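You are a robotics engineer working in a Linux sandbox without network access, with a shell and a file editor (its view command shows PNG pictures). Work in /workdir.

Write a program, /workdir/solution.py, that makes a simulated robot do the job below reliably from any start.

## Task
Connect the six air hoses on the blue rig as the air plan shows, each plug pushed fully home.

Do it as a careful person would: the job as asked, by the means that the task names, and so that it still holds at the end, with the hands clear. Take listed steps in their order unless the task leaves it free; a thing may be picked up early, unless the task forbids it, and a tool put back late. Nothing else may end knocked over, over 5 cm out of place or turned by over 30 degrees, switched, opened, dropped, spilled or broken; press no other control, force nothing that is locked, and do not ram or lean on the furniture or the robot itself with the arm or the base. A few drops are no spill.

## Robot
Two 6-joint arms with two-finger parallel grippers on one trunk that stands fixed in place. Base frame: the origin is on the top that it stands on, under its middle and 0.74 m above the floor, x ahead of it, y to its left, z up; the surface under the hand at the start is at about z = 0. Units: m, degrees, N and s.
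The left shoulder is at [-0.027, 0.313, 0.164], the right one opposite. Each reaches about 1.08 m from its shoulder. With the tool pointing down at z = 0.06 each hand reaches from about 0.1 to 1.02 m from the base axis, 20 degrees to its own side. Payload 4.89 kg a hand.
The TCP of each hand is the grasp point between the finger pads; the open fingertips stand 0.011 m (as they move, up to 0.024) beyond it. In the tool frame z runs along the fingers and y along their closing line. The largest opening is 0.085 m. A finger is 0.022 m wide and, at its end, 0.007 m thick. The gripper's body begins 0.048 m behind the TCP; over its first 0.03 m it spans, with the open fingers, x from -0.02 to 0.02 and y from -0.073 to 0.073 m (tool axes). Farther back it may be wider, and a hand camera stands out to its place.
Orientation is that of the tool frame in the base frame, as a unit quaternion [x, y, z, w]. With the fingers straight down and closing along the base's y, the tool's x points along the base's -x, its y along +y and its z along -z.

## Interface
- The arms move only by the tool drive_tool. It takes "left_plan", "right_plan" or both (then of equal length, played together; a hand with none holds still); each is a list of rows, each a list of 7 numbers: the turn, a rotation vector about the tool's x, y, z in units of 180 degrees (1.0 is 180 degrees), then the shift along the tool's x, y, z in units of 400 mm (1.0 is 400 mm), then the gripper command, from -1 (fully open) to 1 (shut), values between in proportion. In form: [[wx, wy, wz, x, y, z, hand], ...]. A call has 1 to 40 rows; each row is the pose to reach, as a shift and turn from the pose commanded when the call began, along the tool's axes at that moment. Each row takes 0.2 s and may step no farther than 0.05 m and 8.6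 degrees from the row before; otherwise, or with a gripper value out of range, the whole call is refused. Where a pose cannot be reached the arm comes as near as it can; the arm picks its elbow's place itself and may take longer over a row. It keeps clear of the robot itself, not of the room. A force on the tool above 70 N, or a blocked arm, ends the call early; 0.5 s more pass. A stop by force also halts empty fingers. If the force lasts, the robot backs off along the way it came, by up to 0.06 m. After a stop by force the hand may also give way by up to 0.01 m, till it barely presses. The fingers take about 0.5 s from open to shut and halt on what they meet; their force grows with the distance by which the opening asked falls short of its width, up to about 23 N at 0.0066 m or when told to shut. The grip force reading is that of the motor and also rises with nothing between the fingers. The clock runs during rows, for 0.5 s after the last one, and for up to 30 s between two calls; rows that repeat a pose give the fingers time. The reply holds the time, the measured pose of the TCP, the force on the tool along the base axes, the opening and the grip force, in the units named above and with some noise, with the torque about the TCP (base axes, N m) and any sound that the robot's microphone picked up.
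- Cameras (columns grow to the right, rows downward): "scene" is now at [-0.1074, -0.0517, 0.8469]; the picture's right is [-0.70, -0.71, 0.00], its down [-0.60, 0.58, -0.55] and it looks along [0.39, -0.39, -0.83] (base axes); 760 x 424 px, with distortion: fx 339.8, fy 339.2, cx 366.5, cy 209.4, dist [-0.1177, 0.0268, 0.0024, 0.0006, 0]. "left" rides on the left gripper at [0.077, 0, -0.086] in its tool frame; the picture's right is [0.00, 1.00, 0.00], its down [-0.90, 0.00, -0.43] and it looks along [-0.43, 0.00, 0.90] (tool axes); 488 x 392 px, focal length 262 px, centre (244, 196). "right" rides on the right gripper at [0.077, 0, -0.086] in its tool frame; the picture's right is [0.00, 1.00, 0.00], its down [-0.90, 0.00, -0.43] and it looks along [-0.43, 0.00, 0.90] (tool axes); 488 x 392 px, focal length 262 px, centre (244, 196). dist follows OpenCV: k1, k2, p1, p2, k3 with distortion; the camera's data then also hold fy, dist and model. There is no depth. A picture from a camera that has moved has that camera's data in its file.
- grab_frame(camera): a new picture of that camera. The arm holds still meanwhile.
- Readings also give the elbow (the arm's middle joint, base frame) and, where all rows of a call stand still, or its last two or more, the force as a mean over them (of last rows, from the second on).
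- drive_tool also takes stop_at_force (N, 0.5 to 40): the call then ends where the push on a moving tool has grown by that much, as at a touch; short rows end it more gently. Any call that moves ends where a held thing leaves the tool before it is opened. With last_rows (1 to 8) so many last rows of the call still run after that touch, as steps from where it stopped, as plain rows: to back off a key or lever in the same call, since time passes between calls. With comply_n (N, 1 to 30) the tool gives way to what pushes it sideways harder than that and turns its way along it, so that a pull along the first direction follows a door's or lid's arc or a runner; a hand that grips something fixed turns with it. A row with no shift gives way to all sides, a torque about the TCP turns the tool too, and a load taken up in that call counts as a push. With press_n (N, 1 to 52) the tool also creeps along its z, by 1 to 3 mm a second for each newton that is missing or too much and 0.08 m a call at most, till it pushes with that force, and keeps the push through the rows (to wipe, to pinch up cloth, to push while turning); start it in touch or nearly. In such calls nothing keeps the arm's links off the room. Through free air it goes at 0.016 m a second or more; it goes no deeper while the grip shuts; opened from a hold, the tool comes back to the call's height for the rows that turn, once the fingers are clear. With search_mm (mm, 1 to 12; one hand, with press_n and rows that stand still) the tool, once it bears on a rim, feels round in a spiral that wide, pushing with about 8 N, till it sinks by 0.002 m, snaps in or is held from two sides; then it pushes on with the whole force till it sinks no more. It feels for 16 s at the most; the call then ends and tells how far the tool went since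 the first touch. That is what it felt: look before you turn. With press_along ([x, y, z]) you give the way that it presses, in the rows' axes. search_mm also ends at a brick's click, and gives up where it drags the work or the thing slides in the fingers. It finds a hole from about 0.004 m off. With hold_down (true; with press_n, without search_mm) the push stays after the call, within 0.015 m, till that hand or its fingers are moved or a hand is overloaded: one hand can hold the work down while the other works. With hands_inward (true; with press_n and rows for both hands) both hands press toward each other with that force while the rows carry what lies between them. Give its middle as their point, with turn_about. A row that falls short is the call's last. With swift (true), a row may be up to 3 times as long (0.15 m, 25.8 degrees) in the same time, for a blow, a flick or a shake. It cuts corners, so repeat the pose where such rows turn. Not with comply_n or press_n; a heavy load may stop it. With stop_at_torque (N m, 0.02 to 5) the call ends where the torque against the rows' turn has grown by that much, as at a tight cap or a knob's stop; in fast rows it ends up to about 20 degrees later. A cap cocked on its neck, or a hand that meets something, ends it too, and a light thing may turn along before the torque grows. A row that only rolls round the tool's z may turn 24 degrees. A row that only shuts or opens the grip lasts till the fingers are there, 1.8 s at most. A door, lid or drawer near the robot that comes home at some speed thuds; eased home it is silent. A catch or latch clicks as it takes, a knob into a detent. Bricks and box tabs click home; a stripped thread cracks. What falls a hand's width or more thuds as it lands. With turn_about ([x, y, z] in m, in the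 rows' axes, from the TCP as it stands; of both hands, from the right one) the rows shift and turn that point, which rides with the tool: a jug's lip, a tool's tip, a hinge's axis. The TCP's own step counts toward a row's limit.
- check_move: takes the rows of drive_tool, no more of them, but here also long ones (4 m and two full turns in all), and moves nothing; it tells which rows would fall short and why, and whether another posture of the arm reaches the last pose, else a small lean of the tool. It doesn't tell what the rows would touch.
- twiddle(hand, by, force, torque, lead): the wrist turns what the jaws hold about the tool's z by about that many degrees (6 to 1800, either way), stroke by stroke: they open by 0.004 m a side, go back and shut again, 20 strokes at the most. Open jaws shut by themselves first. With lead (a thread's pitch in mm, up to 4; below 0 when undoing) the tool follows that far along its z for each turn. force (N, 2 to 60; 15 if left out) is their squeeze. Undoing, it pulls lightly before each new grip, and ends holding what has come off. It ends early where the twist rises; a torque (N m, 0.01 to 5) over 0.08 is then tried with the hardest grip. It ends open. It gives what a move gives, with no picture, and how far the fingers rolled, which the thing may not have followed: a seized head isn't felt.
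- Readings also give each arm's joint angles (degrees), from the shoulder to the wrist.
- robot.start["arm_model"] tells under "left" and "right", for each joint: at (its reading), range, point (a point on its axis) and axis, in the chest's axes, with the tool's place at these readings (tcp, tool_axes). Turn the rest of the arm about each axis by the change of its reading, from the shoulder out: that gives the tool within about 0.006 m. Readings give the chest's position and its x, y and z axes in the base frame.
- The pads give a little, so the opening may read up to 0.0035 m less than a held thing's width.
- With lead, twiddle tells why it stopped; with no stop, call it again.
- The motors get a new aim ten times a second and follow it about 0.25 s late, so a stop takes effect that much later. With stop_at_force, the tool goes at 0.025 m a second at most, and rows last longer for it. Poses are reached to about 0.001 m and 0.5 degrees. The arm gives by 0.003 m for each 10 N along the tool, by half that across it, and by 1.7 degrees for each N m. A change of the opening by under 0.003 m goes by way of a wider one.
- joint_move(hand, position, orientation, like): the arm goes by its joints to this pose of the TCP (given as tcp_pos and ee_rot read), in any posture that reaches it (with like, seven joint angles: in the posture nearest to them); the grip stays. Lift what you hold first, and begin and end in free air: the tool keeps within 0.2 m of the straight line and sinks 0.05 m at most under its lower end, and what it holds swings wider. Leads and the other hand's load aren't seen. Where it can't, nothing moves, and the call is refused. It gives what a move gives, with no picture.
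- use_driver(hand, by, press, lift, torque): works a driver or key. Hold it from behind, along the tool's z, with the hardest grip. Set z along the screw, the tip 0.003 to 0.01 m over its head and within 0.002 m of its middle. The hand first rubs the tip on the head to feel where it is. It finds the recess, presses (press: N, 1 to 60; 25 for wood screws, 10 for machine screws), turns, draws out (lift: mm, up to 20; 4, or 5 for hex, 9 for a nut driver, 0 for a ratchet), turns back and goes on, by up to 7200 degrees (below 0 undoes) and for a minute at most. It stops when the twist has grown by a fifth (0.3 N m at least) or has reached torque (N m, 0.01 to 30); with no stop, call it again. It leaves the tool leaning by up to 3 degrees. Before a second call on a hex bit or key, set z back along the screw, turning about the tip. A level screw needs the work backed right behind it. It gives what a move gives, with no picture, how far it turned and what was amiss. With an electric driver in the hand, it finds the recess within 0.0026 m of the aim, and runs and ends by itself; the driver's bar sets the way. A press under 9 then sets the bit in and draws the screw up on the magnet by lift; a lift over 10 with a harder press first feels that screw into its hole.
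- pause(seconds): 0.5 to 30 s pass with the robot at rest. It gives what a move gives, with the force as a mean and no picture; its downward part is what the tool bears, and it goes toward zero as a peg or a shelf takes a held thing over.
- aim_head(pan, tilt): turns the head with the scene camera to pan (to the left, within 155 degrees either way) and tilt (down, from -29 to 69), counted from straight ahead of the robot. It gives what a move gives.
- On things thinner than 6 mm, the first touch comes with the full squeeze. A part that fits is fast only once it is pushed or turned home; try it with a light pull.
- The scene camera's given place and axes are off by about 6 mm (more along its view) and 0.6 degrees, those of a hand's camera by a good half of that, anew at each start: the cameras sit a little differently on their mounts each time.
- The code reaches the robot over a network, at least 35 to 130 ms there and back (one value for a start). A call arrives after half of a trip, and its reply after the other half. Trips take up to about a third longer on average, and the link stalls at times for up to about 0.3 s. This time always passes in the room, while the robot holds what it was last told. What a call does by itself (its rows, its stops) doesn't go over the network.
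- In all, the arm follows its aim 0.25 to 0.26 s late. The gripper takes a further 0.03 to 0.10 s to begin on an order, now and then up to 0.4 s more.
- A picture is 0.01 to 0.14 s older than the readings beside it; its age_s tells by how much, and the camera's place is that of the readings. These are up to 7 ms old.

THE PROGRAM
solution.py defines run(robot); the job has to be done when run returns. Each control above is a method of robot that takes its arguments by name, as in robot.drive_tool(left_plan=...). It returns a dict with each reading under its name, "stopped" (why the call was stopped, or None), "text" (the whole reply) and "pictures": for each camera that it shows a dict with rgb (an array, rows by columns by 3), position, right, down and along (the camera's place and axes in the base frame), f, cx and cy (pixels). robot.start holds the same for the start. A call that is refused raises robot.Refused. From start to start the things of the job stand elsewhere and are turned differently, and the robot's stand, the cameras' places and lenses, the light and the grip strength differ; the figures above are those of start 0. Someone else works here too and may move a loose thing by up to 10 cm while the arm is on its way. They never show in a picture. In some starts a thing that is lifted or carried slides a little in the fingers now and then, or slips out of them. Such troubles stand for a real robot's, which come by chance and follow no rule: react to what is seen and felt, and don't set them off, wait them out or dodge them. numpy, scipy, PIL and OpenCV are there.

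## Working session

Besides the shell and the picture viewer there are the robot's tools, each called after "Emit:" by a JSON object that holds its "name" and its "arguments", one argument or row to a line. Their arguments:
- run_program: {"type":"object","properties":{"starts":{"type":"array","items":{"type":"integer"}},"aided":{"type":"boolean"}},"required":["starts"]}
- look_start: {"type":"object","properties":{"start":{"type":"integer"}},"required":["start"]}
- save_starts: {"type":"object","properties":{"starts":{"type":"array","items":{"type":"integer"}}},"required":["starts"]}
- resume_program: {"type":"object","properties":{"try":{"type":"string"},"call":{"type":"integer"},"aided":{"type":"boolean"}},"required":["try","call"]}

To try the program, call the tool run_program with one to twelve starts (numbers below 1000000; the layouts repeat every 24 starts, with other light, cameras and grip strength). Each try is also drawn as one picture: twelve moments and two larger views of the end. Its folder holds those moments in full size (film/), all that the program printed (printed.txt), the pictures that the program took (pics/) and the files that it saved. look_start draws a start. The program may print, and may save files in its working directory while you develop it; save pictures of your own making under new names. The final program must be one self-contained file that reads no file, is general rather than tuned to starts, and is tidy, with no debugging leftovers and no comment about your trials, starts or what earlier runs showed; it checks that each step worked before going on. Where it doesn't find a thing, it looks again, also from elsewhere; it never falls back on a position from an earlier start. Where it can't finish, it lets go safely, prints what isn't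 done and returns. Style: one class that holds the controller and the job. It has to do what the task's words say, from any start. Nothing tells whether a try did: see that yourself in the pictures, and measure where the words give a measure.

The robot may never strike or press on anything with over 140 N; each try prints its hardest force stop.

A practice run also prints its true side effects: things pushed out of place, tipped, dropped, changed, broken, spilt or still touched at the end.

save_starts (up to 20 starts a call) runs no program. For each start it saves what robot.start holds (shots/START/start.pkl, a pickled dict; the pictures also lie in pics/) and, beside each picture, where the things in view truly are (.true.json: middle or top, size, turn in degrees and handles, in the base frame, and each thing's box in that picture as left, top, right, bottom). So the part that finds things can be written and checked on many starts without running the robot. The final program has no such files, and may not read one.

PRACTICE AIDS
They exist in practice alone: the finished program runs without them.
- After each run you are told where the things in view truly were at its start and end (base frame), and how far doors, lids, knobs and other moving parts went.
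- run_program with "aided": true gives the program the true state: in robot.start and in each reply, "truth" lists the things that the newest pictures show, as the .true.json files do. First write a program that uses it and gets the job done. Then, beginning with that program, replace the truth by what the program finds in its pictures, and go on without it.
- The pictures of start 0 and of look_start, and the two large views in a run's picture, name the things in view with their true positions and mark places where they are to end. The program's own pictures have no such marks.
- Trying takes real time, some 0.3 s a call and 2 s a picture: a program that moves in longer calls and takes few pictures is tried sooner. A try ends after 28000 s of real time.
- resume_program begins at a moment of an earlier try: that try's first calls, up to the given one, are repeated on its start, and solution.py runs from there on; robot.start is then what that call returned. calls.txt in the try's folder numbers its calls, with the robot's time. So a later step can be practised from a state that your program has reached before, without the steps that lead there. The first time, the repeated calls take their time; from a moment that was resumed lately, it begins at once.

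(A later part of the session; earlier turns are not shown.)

```bash
cd /workdir; ls; ls dev src; wc -l src/*.py; cat b.sh; cat dev/hook.py; cat dev/r1.py; cat dev/x5.py
```

```text
b.sh
dev
lf.sh
lg.sh
pics
runs
shots
sm.sh
solution.py
src
start0
tmp
dev:
b1.py
b2.py
ba.py
base.py
cam.py
core1.py
d.py
d_job_old.py
e1.py
e2.py
ed.py
f1.py
hook.py
kin.py
logp.py
m0.py
m1.py
mont.py
o1.py
o2.py
o3.py
o4.py
p1.py
p2.py
p3.py
p4.py
p5.py
press_card.py
q1.py
q2.py
q3.py
q4.py
r1.py
r2.py
r3.py
r4.py
r5.py
s1.py
sh2.py
sheet.py
src_v23
src_v27
src_v31
src_v34
src_v35
src_v39
src_v40
t1.py
t12.py
t13.py
t2.py
t3.py
t4.py
t5.py
t6.py
u1.py
u10.py
u2.py
u3.py
u4.py
u5.py
u6.py
u7.py
u8.py
u9.py
v1.py
v2.py
v3.py
x1.py
x2.py
x3.py
x4.py
x5.py
x6.py

src:
a_head.py
b_motion.py
c_plugs.py
d_plan.py
e_job.py
   385 src/a_head.py
   501 src/b_motion.py
   212 src/c_plugs.py
   387 src/d_plan.py
   656 src/e_job.py
  2141 total
cd /workdir; cat src/*.py dev/hook.py dev/${1:-r1}.py > solution.py; python3 -m pyflakes solution.py 2>/dev/null | head; python3 -c "import ast;ast.parse(open('solution.py').read())"


# ---- development only
import builtins as _b, time as _time, pickle as _pickle
_LOG = open('log.txt', 'w')
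def log(*a): _b.print(*a, file=_LOG, flush=True)
np.set_printoptions(precision=4, suppress=True, linewidth=200)
class Spy:
    last = None
    def __init__(s, robot):
        s.r, s.start, s.Refused, s.n, s.truth, s.t0 = robot, robot.start, robot.Refused, 0, robot.start.get('truth'), _time.time()
    def __getattr__(s, name):
        f = getattr(s.r, name)
        def call(**k):
            t = _time.time(); r = f(**k); s.n += 1
            if name == 'grab_frame':
                s.truth = r.get('truth'); h = k['camera']
                if h + '_tcp_pos' in r and s.last and np.linalg.norm(np.subtract(r[h + '_tcp_pos'], s.last[h + '_tcp_pos'])) > 0.0007: log('   LAG', np.subtract(r[h + '_tcp_pos'], s.last[h + '_tcp_pos']))
            elif name == 'drive_tool':
                h = 'left' if 'left_plan' in k else 'right'; s.last = r
                odd = [x[:60] for x in (r['stopped'], r.get('heard'), *[q for q in r if 'out of reach' in q]) if x]
                F = r.get(h + '_mean force', r[h + '_contact_force'])
                if (odd or np.linalg.norm(F) > 3 or VERBOSE) and k.get('stop_at_force') not in (3, 22):
                    log('   #%d %s rows %d t %.0f F %s gap %s %s %s' % (s.n, h, len(k[h + '_plan']), r['time'], F, r[h + '_finger_gap'], {a: b for a, b in k.items() if a[-5:] != '_plan' and a != 'press_along'} or '', odd or ''))
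            return r
        return call
VERBOSE = False
_drive = HoseJob.drive
def drive(s, poses, **o):
    ok = _drive(s, poses, **o); hand = next(iter(poses)); points, rots = poses[hand]
    if s.state['stopped'] and ('blocked' in s.state['stopped'] or 'passed' in s.state['stopped']):
        q = inverse(hand, *s.pose(hand)); log('BLOCK', s.state['stopped'][:200], '| q', np.degrees(q).round(1), 'tcp', s.pose(hand)[0], 'aim', points[-1], 'margins', s.margins(hand, q)[:11].round(3), 'other', np.degrees(s.joints(HANDS[hand == 'left'])).round(0))
    short = [k for k in s.state if 'out of reach' in k]
    if short:
        log('SHORT', [l for l in s.state['text'].split('\n') if 'reach' in l])
        for h in poses: q = inverse(h, *s.pose(h)); log('  ', h, np.degrees(q).round(), s.margins(h, q)[:11].round(3))
    return ok
HoseJob.drive = drive

def _wrap(name, fmt):
    f = getattr(HoseJob, name)
    def g(s, *a, **k):
        t = _time.process_time()
        try: r = f(s, *a, **k)
        except Failed as e:
            log(' !', name, 'failed:', e); raise
        log(' ', name, '#%d' % s.robot.n, fmt(s, r, *a), '(%.0f s)' % (_time.process_time() - t)); return r
    setattr(HoseJob, name, g)
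def show(o):
    return '%s %s lean%.0f f%+.0f c%.2f%s from%.0f' % (o.hand[0], o.part, np.degrees(np.arcsin(o.axes[2, 2])), np.sign(o.axes[2, 0]), o.cost, '' if o.ready else ' UNREADY', np.degrees(np.arctan2(-(o.frame @ o.axes)[1, 2], -(o.frame @ o.axes)[0, 2])) % 360)
def where(s):
    t = []
    for h, hold in s.held.items():
        p, ax = s.held_pose(hold, s.joints(h)); t.append('%s %s %s' % (h[0], p.round(3), ax[:, 2].round(2)))
    return ' '.join(t)
def tru(s, c):
    return [(np.array(t.get('middle', t.get('top'))), t.get('turn')) for t in (s.robot.truth or []) if t['name'] == c + ' hose plug']
def plugs_text(ps): return ' | '.join('%s %s %.2f' % (p.shoulder, p.along.round(2), p.score) for p in ps)
_wrap('find_plugs', lambda s, r, c, *a: '%s: %s' % (c, plugs_text(r)))
_wrap('choose_pick', lambda s, r, h, c, v: '%s %s' % (c, r and show(r) + ' fitter ' + r.fitter))
_wrap('carry', lambda s, r, e: 'c%.2f (%d of %d) %s %s twist %.0f' % (r[0], [x is r for x in e].index(True), len(e), r[2:] or '', where(s), np.degrees(s.twist)))
_wrap('take', lambda s, r, o, v: '%s gap %s' % (show(o), s.state[o.hand + '_finger_gap']))
_wrap('push_home', lambda s, r, o, p: '%s %s' % (p, r))
_offer = HoseJob.sight_offer
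def sight_offer(s, hold):
    e = s.loose[hold.plug.colour]; r = _offer(s, hold); p = s.loose[hold.plug.colour]
    log('  offer', 'inward z %.2f' % (s.held_pose(hold, s.joints(hold.hand))[1] @ hold.inward)[2], 'error', (p.shoulder - e.shoulder).round(3), 'angle %.0f' % np.degrees(np.arccos(min(p.along @ e.along, 1))), len(r)); return r
HoseJob.sight_offer = sight_offer
_wrap('calibrate', lambda s, r, h: '%s %d %s' % (h, len(r), s.rig_fit.get(h)))
_look = HoseJob.look
VIEWS = []
def look(s, c):
    v = _look(s, c); v.truth = s.robot.truth; v.n = s.robot.n; VIEWS.append(slim(v)); return v
HoseJob.look = look
def dump(j):
    vs = VIEWS
    _pickle.dump(dict(views=vs, rig=j.rig, fit=j.rig_fit, mount=j.mount, white=j.white), open('data.pkl', 'wb'))
def dangle(s, hand, colour, port, tag):
    s.look(hand); home = s.port(port, hand)
    log('   ', tag, 'tcp', s.pose(hand)[0] - home, [(np.array(t['centre']) - home).round(3).tolist() + [t['yaw'], t['tilt']] for t in s.robot.truth or [] if t['name'] == colour + ' hose plug'],
        [(np.array(t['corners']) - home).round(3).tolist() for t in s.robot.truth or [] if t['name'] == colour + ' air hose'])

def true_plugs(s, colour, ref=0):
    return [(np.array(t['centre']) - ref).round(3).tolist() + [t['yaw'], t['tilt']] for t in s.robot.truth or [] if t['name'] == colour + ' hose plug']
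_wrap('sight_plug', lambda s, r, h, c, *a: '%s truth %s' % (r and [v.n for v in r], true_plugs(s, c)))
_wrap('sight_lying', lambda s, r, c: 'under %s truth %s' % (s.lying[c].under, true_plugs(s, c)))
_inspect = HoseJob.inspect
def inspect(s):
    log('== inspect #%d' % s.robot.n); save_state(s); n = len(VIEWS); seated = dict(s.seated); _inspect(s)
    log('CHECK', [k for k in seated if k not in s.seated], 'views', [v.n for v in VIEWS[n:]], [hose_error(s, c) for c in PLAN if s.connected(c)])
HoseJob.inspect = inspect
_find_hole = HoseJob.find_hole
def find_hole(s, hand, over, axes):
    T = []; d = s.drive
    def spy(*a, **k):
        r = d(*a, **k); T.append(((s.aim[hand][0] - over) @ axes * 1000).round(1).tolist()); return r
    s.drive = spy
    try: ok = _find_hole(s, hand, over, axes)
    finally: del s.drive
    hold = s.held[hand]; port = min(PLAN[hold.plug.colour], key=lambda n: np.linalg.norm(s.port(n)[:2] - (over - axes @ hold.at)[:2]))
    tw = unit((s.port(twin_port(port)) - s.port(port)) * LEVEL); i = axes @ hold.inward
    log('PECK', port, show(hold), ok, T, 'alpha %.0f/%.1f' % (np.degrees(np.arctan2(cross(tw, i)[2], tw @ i)), np.linalg.norm(i)))
    if not ok: nosnap(s, hand)
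    return ok
HoseJob.find_hole = find_hole
def nosnap(s, hand):
    hold = s.held[hand]; p, rot = s.pose(hand); ax = rot @ hold.axes.T; sh = p - ax @ hold.at
    port = min(PLAN[hold.plug.colour], key=lambda n: np.linalg.norm(s.port(n) - sh)); home = s.port(port, hand)
    log('NOSNAP', port, show(hold), 'model shoulder', sh - home, 'F', s.state[hand + '_contact_force'], 'T', s.state[hand + '_wrist_torque'], s.state['stopped'])
    st = s.state; v = s.look(hand); s.state = st; log('    pic', v.n, 'true', true_plugs(s, hold.plug.colour, home))
_press = HoseJob.press
def press(s, hand, height):
    F = s.state[hand + '_contact_force']; p = s.aim[hand][0]; ok = _press(s, hand, height)
    log('PRESS h %.1f F0 %s -> went %.1f F %s' % (height * 1000, F, (p[2] - s.aim[hand][0][2]) * 1000, s.state[hand + '_contact_force']), ok, bool(s.state['stopped']))
    if not ok: nosnap(s, hand)
    return ok
HoseJob.press = press
_wrap('give_way', lambda s, r, h: '%s side %s tool %s' % (h, r.round(2), (r @ s.aim[h][1]).round(2)))
_wrap('search_held', lambda s, r, h: r)
_wrap('give_up', lambda s, r, h: h)
_wrap('set_down', lambda s, r: '')
def hose_error(s, c):
    for v in VIEWS[::-1][:4]:
        for t in v.truth or []:
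            if t['name'] == c + ' air hose' and 'corners' in t:
                P = np.array(t['corners']); fine = make_interp_spline(np.arange(31), s.hoses[c], 1)(np.linspace(0, 30, 200))
                nom = hose_curve(s.port(PLAN[c][0]), -UP, s.port(PLAN[c][1]), -UP)
                return '%s %.3f/%.3f' % (c, distances(P, fine).min(-1).max(), distances(P, nom).min(-1).max())
def print(*a): log('PRINT', *a); _b.print(*a)
_work = HoseJob.work_on
def work_on(s, c):
    log('==', c, '#%d t %.0f' % (s.robot.n, s.state['time'])); save_state(s)
    try: _work(s, c)
    except Failed as e:
        log(' !! ', e); s.dev_fails = getattr(s, 'dev_fails', 0) + 1
        if s.dev_fails >= MAX_FAILS: raise KeyboardInterrupt
        raise
HoseJob.work_on = work_on
MAX_FAILS = 9
def slim(v): return SimpleNamespace(**{**vars(v), 'maps': {}, 'range': None, 'to_robot': (v.to_robot[::4, ::4] * 127).astype(np.uint8), 'clear': (v.clear * 255).astype(np.uint8)})
def save_state(s):
    d = {k: v for k, v in vars(s).items() if k not in ('robot', 'state', 'overview', 'plans')}
    d['overview'] = [v.n for v in s.overview]
    d['state'] = {k: v for k, v in s.state.items() if k != 'pictures'}
    _pickle.dump(d, open('state%04d.pkl' % s.robot.n, 'wb'))


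def restore(j, run, start, n):
    f = '/workdir/runs/%03d_start%d/' % (run, start)
    d = _pickle.load(open(f + 'state%04d.pkl' % n, 'rb')); d.pop('state'); d.pop('dev_fails', 0); vars(j).update(d); j.robot.n = n
    want = j.overview; V = {}
    for v in _pickle.load(open(f + 'data.pkl', 'rb'))['views']:
        if v.n <= n: VIEWS.append(SimpleNamespace(**vars(v)))
        if v.n in want:
            j.place(v, j.mount[v.camera]); v.clear = v.clear.astype(np.float32) / 255; h, w = v.clear.shape
            px = np.stack(np.meshgrid(np.arange(1.5, w, 4), np.arange(1.5, h, 4)), -1)
            v.range = cv2.resize(j.sight_range(v.pos, rays(v, px)).astype(np.float32), (w, h)); V[v.n] = v
    j.overview = [V[i] for i in j.overview]
def find_resume(robot):
    import glob
    t = robot.start['time']; best = None
    for f in glob.glob('/workdir/runs/*/state*.pkl'):
        if int(f.split('/')[3][:3]) in RESUME_RUNS:
            st = _pickle.load(open(f, 'rb'))['state']
            e = abs(st['time'] - t) + 100 * np.abs(np.r_[st['left_tcp_pos'], st['right_tcp_pos']] - np.r_[robot.start['left_tcp_pos'], robot.start['right_tcp_pos']]).sum()
            if best is None or e < best[0]: best = (e, f)
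    a = best[1].split('/'); log('resume', best)
    return int(a[3][:3]), int(a[3].split('start')[1]), int(a[4][5:9])
def run(robot):
    import traceback
    robot = Spy(robot); j = HoseJob(robot)
    try:
        j.run()
    except (Exception, KeyboardInterrupt): log(traceback.format_exc())
    finally: dump(j)
    log('done %.0f s' % (_time.time() - robot.t0), j.seated)
_wrap('wedged', lambda s, r, *a: str(r))
_wrap('hold_card', lambda s, r, *a: '%s gap %s pic %d' % (r, s.state[r + '_finger_gap'], s.look(r).n))
_wrap('pull_free', lambda s, r, *a: str(r))
_shift = HoseJob.shift
def shift(s, hand, way, **o):
    p = s.aim[hand][0]; r = _shift(s, hand, way, **o)
    if o.get('stop_at_force') in (14, 8) and s.gap[hand] == 0:
        st = s.state; v = s.look(hand); s.state = st
        log('SHIFT', way, 'went', s.aim[hand][0] - p, 'F', st[hand + '_contact_force'], 'Fo', st[OTHER[hand] + '_contact_force'], st[hand + '_finger_gap'], st['stopped'], 'pic', v.n)
    return r
HoseJob.shift = shift
def run(robot):
    import traceback
    robot = Spy(robot); j = HoseJob(robot)
    try:
        j.prepare(); c = j.card; j.find_card(j.overview); log('card', c.place, c.axes[1, 0], '->', j.card.place, j.card.axes[1, 0]); log([j.wedged(side, j.overview) for side in (1, -1)])
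    except BaseException: log(traceback.format_exc())
    finally: dump(j)
    log('done %.0f s' % (_time.time() - robot.t0), j.seated)
```

```bash
cd /workdir; cat src/a_head.py src/b_motion.py
```

```text
"""Connects six air hoses on the blue rig as the air plan shows."""
import re
from functools import lru_cache
from itertools import permutations, product
from types import SimpleNamespace

import cv2
import numpy as np
from scipy.interpolate import make_interp_spline
from scipy.ndimage import maximum_filter1d, minimum_filter1d
from scipy.optimize import least_squares
from scipy.spatial.transform import Rotation

HANDS = ("left", "right")
OTHER = {"left": "right", "right": "left"}
UP = np.array([0.0, 0.0, 1.0])
LEVEL = np.array([1.0, 1.0, 0.0])

# The right arm; the left one is its mirror image.
MIRROR = np.array([1.0, -1.0, 1.0])
SHOULDER = np.array([0.06, -0.42, 0.164])
JOINT_LOW = np.radians([-165, -90, 16, -60, 18, -168])
JOINT_HIGH = np.radians([165, 107, 160, 267, 162, 168])
JOINT_WEIGHT = np.array([1.6, 1.6, 1.2, 0.8, 0.6, 0.4])
FULL_GAP = 0.085
CAMERA_AT = np.array([0.077, 0.0, -0.086])
CAMERA_TILT = np.radians(25.5)

# The air plan: the valve and the port of each hose, in the order that leaves the hand the most room.
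PLAN = {"orange": ("5", "BLOW"), "yellow": ("4", "GATE SHUT"), "red": ("6", "GATE OPEN"),
        "green": ("3", "KNOCK"), "blue": ("1", "LIFT DOWN"), "black": ("2", "LIFT UP")}

# The rig, from the middle of its plate: ports, and blocks as x, x, y, y, top.
PORTS = {
    "1": (0.069, 0.110, 0.070), "2": (0.069, 0.066, 0.070), "3": (0.069, 0.022, 0.070),
    "4": (0.069, -0.022, 0.070), "5": (0.069, -0.066, 0.070), "6": (0.069, -0.110, 0.070),
    "KNOCK": (-0.012, 0.070, 0.054), "BLOW": (-0.012, -0.064, 0.054),
    "LIFT UP": (-0.089, 0.099, 0.044), "LIFT DOWN": (-0.089, 0.045, 0.044),
    "GATE OPEN": (-0.089, -0.037, 0.044), "GATE SHUT": (-0.089, -0.091, 0.044),
}
PLATE = (-0.130, 0.130, -0.140, 0.140, 0.006)
SOLENOIDS = (0.087, 0.108, -0.126, 0.126, 0.056)
BLOCKS = [
    (0.036, 0.087, -0.128, 0.128, 0.070),
    (-0.043, 0.003, 0.044, 0.093, 0.054), (-0.043, 0.003, -0.089, -0.040, 0.054),
    (-0.119, -0.074, 0.021, 0.121, 0.044), (-0.119, -0.074, -0.115, -0.015, 0.044),
]
RIG_BOXES = [PLATE, SOLENOIDS] + BLOCKS
# The plan's card, from the middle of its front edge: it leans back, and has coloured bars at these places up its face.
CARD_SIDE, CARD_TOP = 0.21, 0.266
CARD_SLOPE = np.array([0.5, 0, 0.75 ** 0.5])
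CARD_SHEAR = np.array([[1, 0, 0], [0, 1, 0], [-CARD_SLOPE[0] / CARD_SLOPE[2], 0, 1]])
CARD_BARS = {"red": 0.031, "orange": 0.068, "yellow": 0.105, "green": 0.142}
BAR_ENDS = (-0.025, 0.125)

# Hue in degrees and saturation, against the white of the rig's blocks.
TINTS = {"blue": (221, 0.60), "green": (135, 0.52), "yellow": (46, 0.72), "orange": (23.5, 0.76), "red": (0.5, 0.68),
         "brass": (40.5, 0.68)}
# What must not show beside a plug. Shadows are black too, but less so than a black plug.
BESIDE = {colour: "blackest" if colour == "black" else colour for colour in PLAN}
# A plug's parts from its shoulder toward its tip: start, end, radius.
STEM, SLEEVE, CONE, STUB = (0, 0.030, 0.00375), (-0.024, 0, 0.007), (-0.032, -0.024, 0.0047), (-0.045, -0.032, 0.003)
HOSE_LENGTH = 0.31
# How deep a plug's tip sinks at these distances from the middle of a port.
MOUTH = (0.0009, 0.0016, 0.0022, 0.0032), (0.007, 0.002, 0.001, 0)
# What the fingers may grip, and how: the tool's lean from square to it in degrees, and 1 with the camera toward the tip.
WIDTHS = {"sleeve": 0.014, "stem": 0.0075, "hose": 0.006}
GRIPS = {"sleeve": [(10, -1), (20, -1), (30, -1), (40, -1), (0, 1), (25, 1), (40, 1), (48, 1), (55, 1), (62, 1)],
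         "stem": [(-25, 1), (0, 1), (20, 1), (-25, -1), (0, -1), (20, -1)],
         "hose": [(0, 1), (25, 1), (25, -1), (48, 1)]}
GRASP_GAP = 0.026
LEAD_IN = 0.075
RELEASE = 0.025
# Heights of a plug over its port on its way in, and the sides from which the hand may come.
DESCENT = np.array([0.10, 0.07, 0.04, 0.001])
AZIMUTHS = np.arange(0, 360, 10)
# What it costs to pass a hose from hand to hand once more.
PASSING = 0.9

# The robot's mast and head as spheres: x, y, z, radius.
MAST = np.vstack([[(0, 0, 0.0, 0.06), (0, 0, 0.05, 0.055), (-0.02, 0, 0.105, 0.04), (0.03, 0, 0.107, 0.036),
                   (0.068, 0, 0.107, 0.036)], np.linspace((0.005, 0, 0.1, 0.031), (-0.16, 0, 0.92, 0.031), 24),
                  (-0.13, 0, 0.85, 0.17)])


def unit(v):
    v = np.asarray(v, float)
    return v / np.maximum(np.linalg.norm(v, axis=-1, keepdims=True), 1e-12)


def cross(a, b):
    a, b = np.asarray(a), np.asarray(b)
    return a[..., [1, 2, 0]] * b[..., [2, 0, 1]] - a[..., [2, 0, 1]] * b[..., [1, 2, 0]]


def heading(degrees):
    """Level unit vectors at these azimuths."""
    a = np.radians(degrees)
    return np.stack([np.cos(a), np.sin(a), np.zeros_like(a)], -1)


def frame(z, x):
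    """Rotation matrices with this z axis and an x axis as near to the given one as can be."""
    z, x = np.broadcast_arrays(unit(z), np.asarray(x, float))
    x = unit(x - z * (x * z).sum(-1, keepdims=True))
    return np.stack([x, cross(z, x), z], -1)


def distances(points, others):
    """The distance of each point from each of a list of others."""
    flat = np.reshape(points, (-1, others.shape[1]))
    left = np.column_stack([-2 * others, np.ones(len(others)), np.einsum("ij,ij->i", others, others)])
    right = np.column_stack([flat, np.einsum("ij,ij->i", flat, flat), np.ones(len(flat))])
    squared = left.astype(np.float32) @ right.astype(np.float32).T
    return np.sqrt(np.abs(squared, out=squared), out=squared).T.reshape(np.shape(points)[:-1] + (len(others),))


def off_spheres(points, spheres):
    """The distance of each point from the nearest of these spheres, given as rows of x, y, z, radius."""
    gaps = distances(points, spheres[:, :3])
    gaps -= spheres[:, 3].astype(np.float32)
    return gaps.min(-1, initial=1.0)


def box_distance(points, box):
    """Signed distance from a box that stands on the ground, given as x, x, y, y, top."""
    x, y, z = points[..., 0], points[..., 1], points[..., 2]
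    dx, dy, dz = np.maximum(box[0] - x, x - box[1]), np.maximum(box[2] - y, y - box[3]), z - box[4]
    outside = np.sqrt(np.maximum(dx, 0) ** 2 + np.maximum(dy, 0) ** 2 + np.maximum(dz, 0) ** 2)
    return outside + np.minimum(np.maximum(np.maximum(dx, dy), dz), 0)


def box_range(eye, sight, boxes):
    """How far these lines of sight go before they meet one of the boxes; 2 m at most."""
    nearest = np.full(sight.shape[:-1], 2.0)
    for x0, x1, y0, y1, top in boxes:
        low, high = [(np.array(corner) - eye) / (sight + 1e-9) for corner in ((x0, y0, -0.01), (x1, y1, top))]
        enter, leave = np.minimum(low, high).max(-1), np.maximum(low, high).min(-1)
        nearest = np.where((0 < enter) & (enter < leave), np.minimum(nearest, enter), nearest)
    return nearest


def link_axes(q):
    """The right arm's directions: up, shoulder axis, upper arm, forearm, wrist link, tool z, x and y."""
    pan, lift, elbow, bend, swing, roll = [q[..., i, None] for i in range(6)]
    out = heading(np.degrees(pan[..., 0]))
    normal = cross(UP, out)
    upper = out * np.sin(lift) + UP * np.cos(lift)
    fore = out * np.sin(lift + elbow) + UP * np.cos(lift + elbow)
    wrist = out * np.cos(lift + elbow - bend) - UP * np.sin(lift + elbow - bend)
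    z = normal * np.cos(swing) + cross(normal, wrist) * np.sin(swing)
    x = -wrist * np.cos(roll) - cross(z, wrist) * np.sin(roll)
    return np.stack([0 * out + UP, normal, upper, fore, wrist, z, x, cross(z, x)], -2)


def forward(hand, q):
    axes = link_axes(np.asarray(q, float))
    mirror = MIRROR if hand == "left" else 1.0
    p = SHOULDER + np.array([0, 0.134, 0.425, 0.392, 0.1, 0.242, 0, 0]) @ axes
    return p * mirror, frame(axes[..., 5, :] * mirror, axes[..., 6, :] * mirror)


def inverse(hand, p, rot):
    """Joint angles for tool poses, in the elbow-up posture; not a number where out of reach."""
    mirror = MIRROR if hand == "left" else 1.0
    x, z = rot[..., 0] * mirror, rot[..., 2] * mirror
    w = p * mirror - 0.242 * z - SHOULDER
    with np.errstate(invalid="ignore", divide="ignore"):
        pan = np.arctan2(w[..., 1], w[..., 0]) - np.arcsin(0.134 / np.hypot(w[..., 0], w[..., 1]))
        out = heading(np.degrees(pan))
        normal = cross(UP, out)
        wrist = unit(cross(z, normal))
        v = w - 0.1 * wrist
        reach, rise = (v * out).sum(-1), v[..., 2]
        elbow = np.arccos((reach ** 2 + rise ** 2 - 0.425 ** 2 - 0.392 ** 2) / (2 * 0.425 * 0.392))
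        lift = np.arctan2(reach, rise) - np.arctan2(0.392 * np.sin(elbow), 0.425 + 0.392 * np.cos(elbow))
        bend = (lift + elbow - np.arctan2(-wrist[..., 2], (wrist * out).sum(-1)) + 1.33) % (2 * np.pi) - 1.33
        roll = np.arctan2(-(x * cross(z, wrist)).sum(-1), -(x * wrist).sum(-1))
        swing = np.arccos((z * normal).sum(-1))
        return np.stack([wrap(pan), lift, elbow, bend, swing, roll], -1)


def posture_margin(q):
    """How far the arm is from folding too tightly, and its wrist from passing over the shoulder."""
    _, lift, elbow, bend, swing, roll = np.degrees(q).T
    most = 137 + 7 * ramp(bend, 20, 80) + 12 * (((roll + 27) % 180 - 90) / 45) ** 2
    reach = np.sin(np.radians([lift, lift + elbow, lift + elbow - bend + 90])).T @ (0.425, 0.392, 0.1)
    return np.min([0.002 * np.maximum(143 - elbow, 135 - swing), 0.002 * (most - swing), 0.5 * (reach - 0.06)], 0)


def finger_reach(gap):
    """How far the fingertips stand beyond the TCP at this opening."""
    return np.sqrt(0.0575 ** 2 - (0.037 - (0.0854 - gap) / 2) ** 2) - 0.033


@lru_cache(maxsize=None)
def arm_model(gap):
    """The arm as spheres: part (base, upper arm, forearm, wrist, hand, finger), weights of link_axes, radius."""
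    def chain(part, start, end, radius, count):
        return [[part, *c, *[0] * (8 - len(c)), radius] for c in np.linspace(start, end, count)]

    wrist = [0, 0.134, 0.425, 0.392, 0.1]
    tip, half = finger_reach(gap), gap / 2
    hand = [(4, 0, 0, -0.115, 0.040), (4, 0, 0, -0.092, 0.038), (4, 0.083, 0, -0.099, 0.022),
            (4, 0.055, 0, -0.117, 0.014)]
    for s in (-1, 1):
        hand += [(4, 0, s * 0.047, -0.072, 0.020), (4, 0, s * (0.034 + 0.5 * half), tip - 0.068, 0.015),
                 (4, 0, s * (0.006 + 0.6 * half), tip - 0.062, 0.018), (4, 0, s * (0.017 + half), tip - 0.047, 0.015)]
        for x in (-0.007, 0.007):
            hand += [(5, x, s * (0.008 + half), tip - 0.028, 0.008), (5, x, s * (0.005 + half), tip - 0.015, 0.005),
                     (5, x, s * (0.004 + half), tip - 0.004, 0.004)]
    table = np.array(
        chain(0, [-0.13], [0.02], 0.062, 4)
        + chain(1, [0, 0.05], [0, 0.155], 0.062, 3) + chain(1, [0, 0.138, 0.05], [0, 0.138, 0.375], 0.052, 7)
        + chain(2, [0, 0.02, 0.425], [0, 0.155, 0.425], 0.062, 3)
        + chain(2, [0, 0.007, 0.425, 0.06], [0, 0.007, 0.425, 0.35], 0.042, 7)
        + chain(3, [0, -0.013, 0.425, 0.392], [0, 0.095, 0.425, 0.392], 0.043, 3)
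        + chain(3, wrist[:4] + [-0.015], wrist[:4] + [0.06], 0.043, 3)
        + chain(3, wrist + [-0.02], wrist + [0.10], 0.042, 4)
        + [[part, *wrist, 0.242 + z, x, y, radius] for part, x, y, z, radius in hand])
    return table[:, 0], table[:, 1:9], table[:, 9]


def arm_spheres(hand, q, gap):
    part, weights, radius = arm_model(gap)
    return part, (SHOULDER + weights @ link_axes(q)) * (MIRROR if hand == "left" else 1.0), radius


def arms_apart(hand, q, gap, other, other_gap):
    """How much farther than need be the two arms are from each other, for rows of joint angles of both."""
    spheres = []
    for part, centres, radius in (arm_spheres(hand, q, gap), arm_spheres(OTHER[hand], other, other_gap)):
        spheres.append((centres.astype(np.float32), np.float32(radius + np.interp(part, (3, 4, 5), (0.025, 0.008, 0.002)))))
    (a, a_radius), (b, b_radius) = spheres
    squared = (a * a).sum(-1)[..., None] + (b * b).sum(-1)[..., None, :] - 2 * a @ np.swapaxes(b, -1, -2)
    return ((np.sqrt(np.abs(squared)) - b_radius).min(-1) - a_radius).min(-1)


def project(view, points):
    c = (np.asarray(points, float) - view.pos) @ view.rot.T
    depth = np.maximum(c[..., 2], 1e-3)
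    x, y = c[..., 0] / depth, c[..., 1] / depth
    if view.dist.any():
        k1, k2, p1, p2, k3 = view.dist
        r2 = np.minimum(x * x + y * y, 2.5)
        k = 1 + r2 * (k1 + r2 * (k2 + r2 * k3))
        x, y = x * k + 2 * p1 * x * y + p2 * (r2 + 2 * x * x), y * k + p1 * (r2 + 2 * y * y) + 2 * p2 * x * y
    return np.stack([view.lens[0, 0] * x + view.lens[0, 2], view.lens[1, 1] * y + view.lens[1, 2]], -1)


def rays(view, pixels):
    flat = cv2.undistortPoints(np.asarray(pixels, float).reshape(-1, 1, 2), view.lens, view.dist)[:, 0]
    return unit(np.column_stack([flat, np.ones(len(flat))]) @ view.rot).reshape(np.shape(pixels)[:-1] + (3,))


def coarse_pixels(view):
    height, width = view.rgb.shape[:2]
    return np.stack(np.meshgrid(np.arange(1.5, width, 4), np.arange(1.5, height, 4)), -1)


def sample(image, pixels):
    """The image's values at these pixel positions; zero outside it."""
    flat = np.clip(pixels, -9, 9999).astype(np.float32).reshape(-1, 2)
    grid = np.concatenate([flat, np.zeros((-len(flat) % 1024, 2), np.float32)]).reshape(-1, 1024, 2)
    out = cv2.remap(image, grid, None, cv2.INTER_LINEAR).reshape((-1,) + image.shape[2:])
    return out[:len(flat)].reshape(pixels.shape[:-1] + image.shape[2:])


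def visible(view, points, colour="black"):
    """From 0 to 1, whether a picture shows these points. Black things don't show in front of the robot either."""
    pixels, distance = project(view, points), np.linalg.norm(points - view.pos, axis=-1)
    free = sample(view.clear, pixels) if colour == "black" else ramp(sample(view.to_robot, pixels) - distance, 0, 0.01)
    return free * ramp(distance - sample(view.range, pixels), 0.015, 0.005)


def ramp(value, low, high):
    return np.clip((value - low) / (high - low), 0, 1)


def plug_frame(azimuth, pitch=0.0, roll=0.0):
    """Axes of a plug, with z toward its tip, from angles in degrees; it points down at pitch 0."""
    level, pitch = heading(azimuth), np.radians(pitch)[..., None]
    axes = frame(level * np.sin(pitch) - UP * np.cos(pitch), level * np.cos(pitch) + UP * np.sin(pitch))
    return axes @ frame(UP, heading(roll))


def grip_pose(part, lean, face, depth):
    """The tool's place and axes in the plug's frame, with the fingers ending this far beyond its axis."""
    s, c = np.sin(np.radians(lean)), np.cos(np.radians(lean))
    z = np.array([-c, 0, s])
    place = {"sleeve": -0.0062 - 0.011 * c, "stem": 0.018 + 0.012 * max(s, 0), "hose": -0.036 - 0.011 * c}[part]
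    fingertip = np.array([0.011 * abs(s) - depth, 0, place])
    return fingertip - finger_reach(WIDTHS[part]) * z, frame(z, face * np.array([s, 0, c]))


def usual_hold(hand, colour, part, way):
    """A hold on this part of a plug, for planning ahead."""
    at, axes = grip_pose(part, *way, 0.007)
    return SimpleNamespace(hand=hand, plug=plug_at(colour, UP, -UP), at=at, axes=axes, inward=np.zeros(3))


def twin_port(port):
< truncated lines 303-637 >
...return np.zeros(3)
        self.shift(hand, 0.02 * unit(force))
        side = cross(force, torque + 0.09 * cross(z, force)) / (force @ force) - 0.03 * unit(force)
        return unit(side - z * (side @ z))

    def withdraw(self, hand):
        """Takes a hand out from among the hoses; where one holds it, the hand steps aside and tries again.

        Returns whether the hand came free.
        """
        t, tried = np.linspace(0, 1, 13)[:, None], []
        for _ in range(4 if hand in self.held else 10):
            caught = self.give_way(hand) if self.state["stopped"] else np.zeros(3)
            p, rot = self.aim[hand]
            asides = np.vstack([np.zeros(3), heading(np.arange(0, 360, 45)) @ rot.T]).repeat(3, 0)
            outs = np.tile(unit([-rot[:, 2], UP - rot[:, 2], UP]), (9, 1))
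            ways = np.array([0.05 * aside * ramp(t, 0, 0.33) + 0.13 * out * ramp(t, 0.33 * aside.any(), 1)
                             for aside, out in zip(asides, outs)])
            q, lengths = self.open_lengths(hand, p + ways)
            own = self.held[hand].plug.colour if hand in self.held else None
            brushing = self.brushing(hand, np.nan_to_num(q)[..., None, :], self.arches(own)) + np.zeros(q.shape[:2])
            cost = np.where(np.arange(13) < lengths[:, None], brushing, 3).mean(-1) + 0.15 * asides.any(-1) + asides @ caught
            cost += 0.05 * outs @ rot[:, 2] + sum(ramp(np.abs(ways - way).max((1, 2)), 0.07, 0) for way in tried)
            k = cost.argmin()
            tried.append(ways[k])
            if self.drive({hand: (p + ways[k, :lengths[k]], np.tile(rot, (lengths[k], 1, 1)))}, stop_at_force=8):
                return True
        return False

    def line(self, hand, p=None, rot=None, gap=None, step=0.03, hold=1, **options):
        """A straight move, or with no pose a change of the opening alone."""
        p0, r0 = self.aim[hand]
        p, rot = p0 if p is None else p, r0 if rot is None else rot
        if gap is not None:
            self.gap[hand] = gap
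        turn = Rotation.from_matrix(r0.T @ rot).as_rotvec()
        count = max(1, int(np.ceil(max(np.linalg.norm(p - p0) / step, np.linalg.norm(turn) / np.radians(6)))))
        t = np.minimum(np.arange(1, count + hold + 1) / count, 1)[:, None]
        return self.drive({hand: (p0 + t * (p - p0), r0 @ Rotation.from_rotvec(t * turn).as_matrix())}, **options)

    def choose_parking(self):
        """For each arm, a raised posture out of the other one's way."""
        q = np.radians([[pan, lift, elbow, lift + elbow + tilt, swing, 0] for pan in range(-120, 31, 10)
                        for lift, elbow in ((-10, 60), (0, 40), (-20, 60)) for tilt in (0, 45) for swing in (90, 130)])
        for hand in HANDS:
            lane = np.linspace(self.body(OTHER[hand])[0, :3], self.rig, 8) * LEVEL + UP * 0.45
            part, centres, radius = arm_spheres(hand, q, FULL_GAP)
            away = (distances(centres, lane).min(-1) - radius)[:, part > 2].min(-1)
            merit = np.minimum(away, 0.42) + 5 * np.minimum(self.clearance(hand, q, other=self.parking.get(OTHER[hand])), 0.025)
            self.parking[hand] = q[np.argmax(merit - 0.01 * np.abs(q - np.radians([0, -10, 60, 50, 90, 0])).sum(-1))]

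    def park(self, hand):
        try:
            if np.abs(self.parking[hand] - self.joints(hand)).max() > 0.05:
                self.go(hand, self.parking[hand])
        except Failed as trouble:
            print("%s; it stays where it is" % trouble)

    # ------------------------------------------------------------------ looking

    def view_of(self, camera, picture):
        u, _, vt = np.linalg.svd(np.array([picture["right"], picture["down"], picture["along"]], float))
        lens = np.array([[picture["f"], 0, picture["cx"] - 0.5], [0, picture.get("fy", picture["f"]), picture["cy"] - 0.5],
                         [0, 0, 1]])
        view = SimpleNamespace(camera=camera, rgb=picture["rgb"], given=(np.array(picture["position"], float), u @ vt),
                               lens=lens, dist=np.array(picture.get("dist", np.zeros(5)), float), maps={})
        self.place(view, self.mount[camera])
        spheres = np.vstack([self.body(hand) for hand in HANDS] + [MAST])
        offset, radius = spheres[:, :3] - view.pos, spheres[:, 3] * 1.15 + 0.001
        distance = np.linalg.norm(offset, axis=1)
        outside = distance > radius + (0.1 if camera == "scene" else 0.012)
        height, width = view.rgb.shape[:2]
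        sight = rays(view, coarse_pixels(view))
        hits = sight @ offset[outside].T > np.sqrt(distance[outside] ** 2 - radius[outside] ** 2)
        view.clear = cv2.resize(1 - hits.any(-1).astype(np.float32), (width, height))
        nearest = np.where(hits, (distance - 0.5 * radius)[outside], 2).min(-1, initial=2).astype(np.float32)
        view.to_robot = cv2.resize(nearest, (width, height), interpolation=cv2.INTER_NEAREST)
        if self.card:
            self.note_range(view)
        return view

    def note_range(self, view):
        """Records for each pixel how far away the rig or the card is."""
        ranges = self.sight_range(view.pos, rays(view, coarse_pixels(view)))
        view.range = cv2.resize(ranges.astype(np.float32), view.clear.shape[::-1])

    @staticmethod
    def place(view, mount):
        pos, rot = view.given
        view.pos, view.rot = pos + mount[:3] @ rot, Rotation.from_rotvec(mount[3:]).as_matrix() @ rot

    def look(self, camera):
        return self.view_of(camera, self.robot.grab_frame(camera=camera)["pictures"][camera])

    def look_at(self, hand, targets, ranges, elevations, cost=None, room=0.03):
        """Takes a picture of some points from a free vantage: near, unhidden and low in cost(way back, camera axes)."""
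        targets = np.atleast_2d(targets)
        azimuth, elevation, roll, distance = np.reshape(
            np.meshgrid(np.arange(0, 360, 20), np.radians(elevations), np.arange(0, 360, 45), ranges), (4, -1))
        back = heading(azimuth) * np.cos(elevation)[:, None] + UP * np.sin(elevation)[:, None]
        eye = targets.mean(0) + back * distance[:, None]
        axes = frame(-back, heading(azimuth + 90)) @ frame(UP, heading(roll))
        rot = axes @ Rotation.from_rotvec([0, CAMERA_TILT - (0.17 if self.gap[hand] < 0.05 else 0.04), 0]).as_matrix()
        q = inverse(hand, eye - rot @ CAMERA_AT, rot)
        total = 0.2 * np.abs((q - self.joints(hand)) * JOINT_WEIGHT).max(-1) + 4 * (distance - ranges[0])
        total = total + (cost(back, axes) if cost else 0)
        total[~np.all((q >= JOINT_LOW) & (q <= JOINT_HIGH), -1)] = np.inf
        order = np.argsort(total)[:np.isfinite(total).sum()]
        fixed = np.vstack([self.body(OTHER[hand]), MAST, self.seated_plugs(hand)])
        for k in range(0, len(order), 400):
            free = order[k:k + 400][self.clearance(hand, q[order[k:k + 400]], room=room) > 0.004]
            if len(free) == 0:
                continue
            part, own, radius = arm_spheres(hand, q[free], self.opening(hand))
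            centres = np.concatenate([own, np.tile(fixed[:, :3], (len(free), 1, 1))], 1) - eye[free, None]
            radius, length = np.append(radius, fixed[:, 3]), np.linalg.norm(centres, axis=-1)[:, None]
            sight = targets - eye[free, None]
            along = unit(sight) @ centres.transpose(0, 2, 1)
            hidden = ((along > 0.03) & (length ** 2 - along ** 2 < (1.2 * radius) ** 2)).any(-1)
            local = sight @ axes[free]
            hidden |= (np.abs(local[..., :2]) > local[..., 2:] * (0.55, 0.8)).any(-1)
            hidden |= self.sight_range(eye[free, None], unit(sight)) < np.linalg.norm(sight, axis=-1) - 0.005
            goals, total = q[free], total[free] + 6 * hidden.mean(-1)
            for _ in range(3):
                try:
                    self.go(hand, goals[total.argmin()], room)
                    return self.look(hand)
                except Failed:
                    total += 5 * ramp(np.abs((goals - goals[total.argmin()]) * JOINT_WEIGHT).max(-1), 1.5, 0)
            break
        return None

    # ------------------------------------------------------------------ the rig

    def find_rig(self):
        """Finds the blue plate with its white blocks; the head looks round if the first pictures don't show it."""
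        x, y = np.mgrid[-0.2:0.95:0.005, -1.1:1.1:0.005]
        grid = np.stack([*np.mgrid[-32:33, -34:35] * 0.005, np.full((65, 69), -1.0)], -1)
        plate = (box_distance(grid, PLATE) < -0.002) & np.all([box_distance(grid, b) > 0.004 for b in RIG_BOXES[1:]], 0)
        layers = [(PLATE[4], plate - 0.7 * (box_distance(grid, PLATE) > 0.003))]
        layers += [(block[4], -1.0 * (box_distance(grid, block) < -0.003)) for block in BLOCKS]
        views = [self.view_of(camera, picture) for camera, picture in self.state["pictures"].items()]
        score = np.zeros(x.shape)
        for pan in (0, -50, 50, None):
            for view in views:
                rgb = cv2.GaussianBlur(view.rgb.astype(np.float32), (0, 0), 0.7) + 6
                blue = ramp(np.log(rgb[..., 2] / rgb[..., 0]), 0.2, 0.5) * view.clear
                for z, kernel in layers:
                    seen = sample(blue, project(view, np.stack([x, y, 0 * x + z], -1)))
                    score += cv2.filter2D(seen, -1, kernel / plate.sum(), borderType=cv2.BORDER_CONSTANT)
            if score.max() > 0.22:
                self.rig = np.array([x.flat[score.argmax()], y.flat[score.argmax()], 0.0])
                self.card = card_at(self.rig + (0.135, 0, 0), 0.0, 0.12)
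                return
            if pan is not None:
                self.state = self.robot.aim_head(pan=pan, tilt=55)
                views = [self.look("scene")]
        raise Failed("the rig was not found")

    def port_scores(self, view, reach):
        """For each port, how well a blue ring fits at each half millimetre round its expected place."""
        rgb = view.rgb.astype(np.float32) + 8
        blue = np.log(rgb[..., 2] / rgb[..., 0])
        radius = np.hypot(*np.mgrid[-24:25, -24:25]) * 0.0005
        ring = ((radius > 0.0046) & (radius < 0.0078)) - 0.4 * ((radius >= 0.0078) & (radius < 0.0098))
        ring = cv2.GaussianBlur(ring.astype(np.float32), (0, 0), 1.2)
        n = 24 + round(reach / 0.0005)
        grid = np.stack([*np.mgrid[-n:n + 1, -n:n + 1] * 0.0005, np.zeros((2 * n + 1, 2 * n + 1))], -1)
        return {name: cv2.matchTemplate(sample(blue, project(view, self.port(name, view.camera) + grid)), ring,
                                        cv2.TM_CCOEFF_NORMED) for name in PORTS}

    def spot_ports(self, view, reach):
        """The pixel positions of the ports that a picture shows clearly."""
        found = {}
        for name, score in self.port_scores(view, reach).items():
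            i, j = np.unravel_index(score.argmax(), score.shape)
            if score[i, j] > 0.8 and 0 < min(i, j) and max(i, j) < len(score) - 1:
                shift = [k - len(score) // 2 + 0.5 * (a - c) / (a - 2 * b + c)
                         for k, (a, b, c) in ((i, score[i - 1:i + 2, j]), (j, score[i, j - 1:j + 2]))]
                found[name] = project(view, self.port(name, view.camera) + np.append(shift, 0) * 0.0005)
        return found

    def calibrate(self, hand):
        """Measures the rig's pose and the seat of this hand's camera from pictures of the ports."""
        views = []

        def novelty(back, axes):
            likeness = [(axes[..., 0] @ -v.rot[1]) * 0.5 + 2 * back @ -v.rot[2] for v in views]
            return np.max(likeness, 0) if views else -2 * back[:, 2]

        def errors(x):
            self.rig_fit[hand] = x[:6]
            out = [x[2:3] / 0.01, x[3:5] / 0.01, x[6:9] / 0.03, x[9:] / 0.05]
            for view, found in zip(views, spots):
                self.place(view, x[6:])
                out += [project(view, self.port(name, hand)) - pixel for name, pixel in found.items()]
            return np.concatenate(out)

        x = np.r_[self.rig, np.zeros(9)]
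        for _ in range(7):
            view = self.look_at(hand, [self.port(name) for name in PORTS], (0.3, 0.37), (50, 65, 85), novelty, 0.06)
            if view is None:
                break
            if not views:
                total = sum(cv2.dilate(s, np.ones((5, 5))) for s in self.port_scores(view, 0.035).values())
                x[:2] += (np.array(np.unravel_index(total.argmax(), total.shape)) - len(total) // 2) * 0.0005
                self.rig_fit[hand] = x[:6]
            views.append(view)
            spots = [self.spot_ports(v, 0.012) for v in views]
            x = least_squares(errors, x, loss="soft_l1", f_scale=0.3, x_scale="jac").x
            spread = np.median(np.abs(errors(x)))
            self.rig, self.mount[hand] = np.append(x[:2], 0), x[6:]
            if sum(len(found) >= 6 for found in spots) >= 4 and spread < 0.4:
                self.balance(hand, views)
                return views
        self.rig_fit.pop(hand, None)
        self.mount[hand] = np.zeros(6)
        return []

    def balance(self, camera, views):
        """Takes the camera's white from the tops of the blocks."""
        spots = np.array([self.port(name, camera) + (0.003, side, 0) for name in PORTS for side in (-0.014, 0.014)])
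        seen = np.vstack([sample(view.rgb * (view.clear[..., None] > 0.9), project(view, spots)) for view in views])
        seen = seen[(seen.max(1) < 245) & (seen.min(1) > 30)].astype(np.float32)
        if len(seen):
            self.white[camera] = np.median(seen / seen[:, 1:2], 0)

    def find_card(self, views):
        """Measures where the plan's card stands, by its coloured bars."""
        low, high = BAR_ENDS
        spots = np.array([(0, y, 0) + rise * CARD_SLOPE for rise in (-0.003, 0.003)
                          for y in (low + 0.003, low + 0.02, high - 0.02, high - 0.003, low - 0.003, high + 0.003)])
        signs = np.tile([1, 1, 1, 1, -1, -1], 2) / 8
        best = np.r_[self.rig[:2] + (0.14, 0), 0]
        for reach, counts in (((0.036, 0.14, 8), (19, 36, 9)), ((0.005, 0.01, 2.4), (11, 11, 13))):
            poses = best + np.array(list(product(*[np.linspace(-r, r, count) for r, count in zip(reach, counts)])))
            scores, axes = 0, frame(UP, heading(poses[:, 2]))
            for colour, rise in CARD_BARS.items():
                points = poses[:, None] * LEVEL + (spots + rise * CARD_SLOPE) @ axes.transpose(0, 2, 1)
                total, weights = 0, 0.5
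                for view in views:
                    pixels = project(view, points)
                    seen = sample(view.clear, pixels)
                    total, weights = total + seen * sample(self.tint(view, colour), pixels), weights + seen
                scores = scores + (total / weights) @ signs / len(CARD_BARS)
            best = poses[scores.argmax()]
        if scores.max() > 0.35:
            self.card = card_at(best * LEVEL, best[2], 0.004)
            for view in views:
                self.note_range(view)
```

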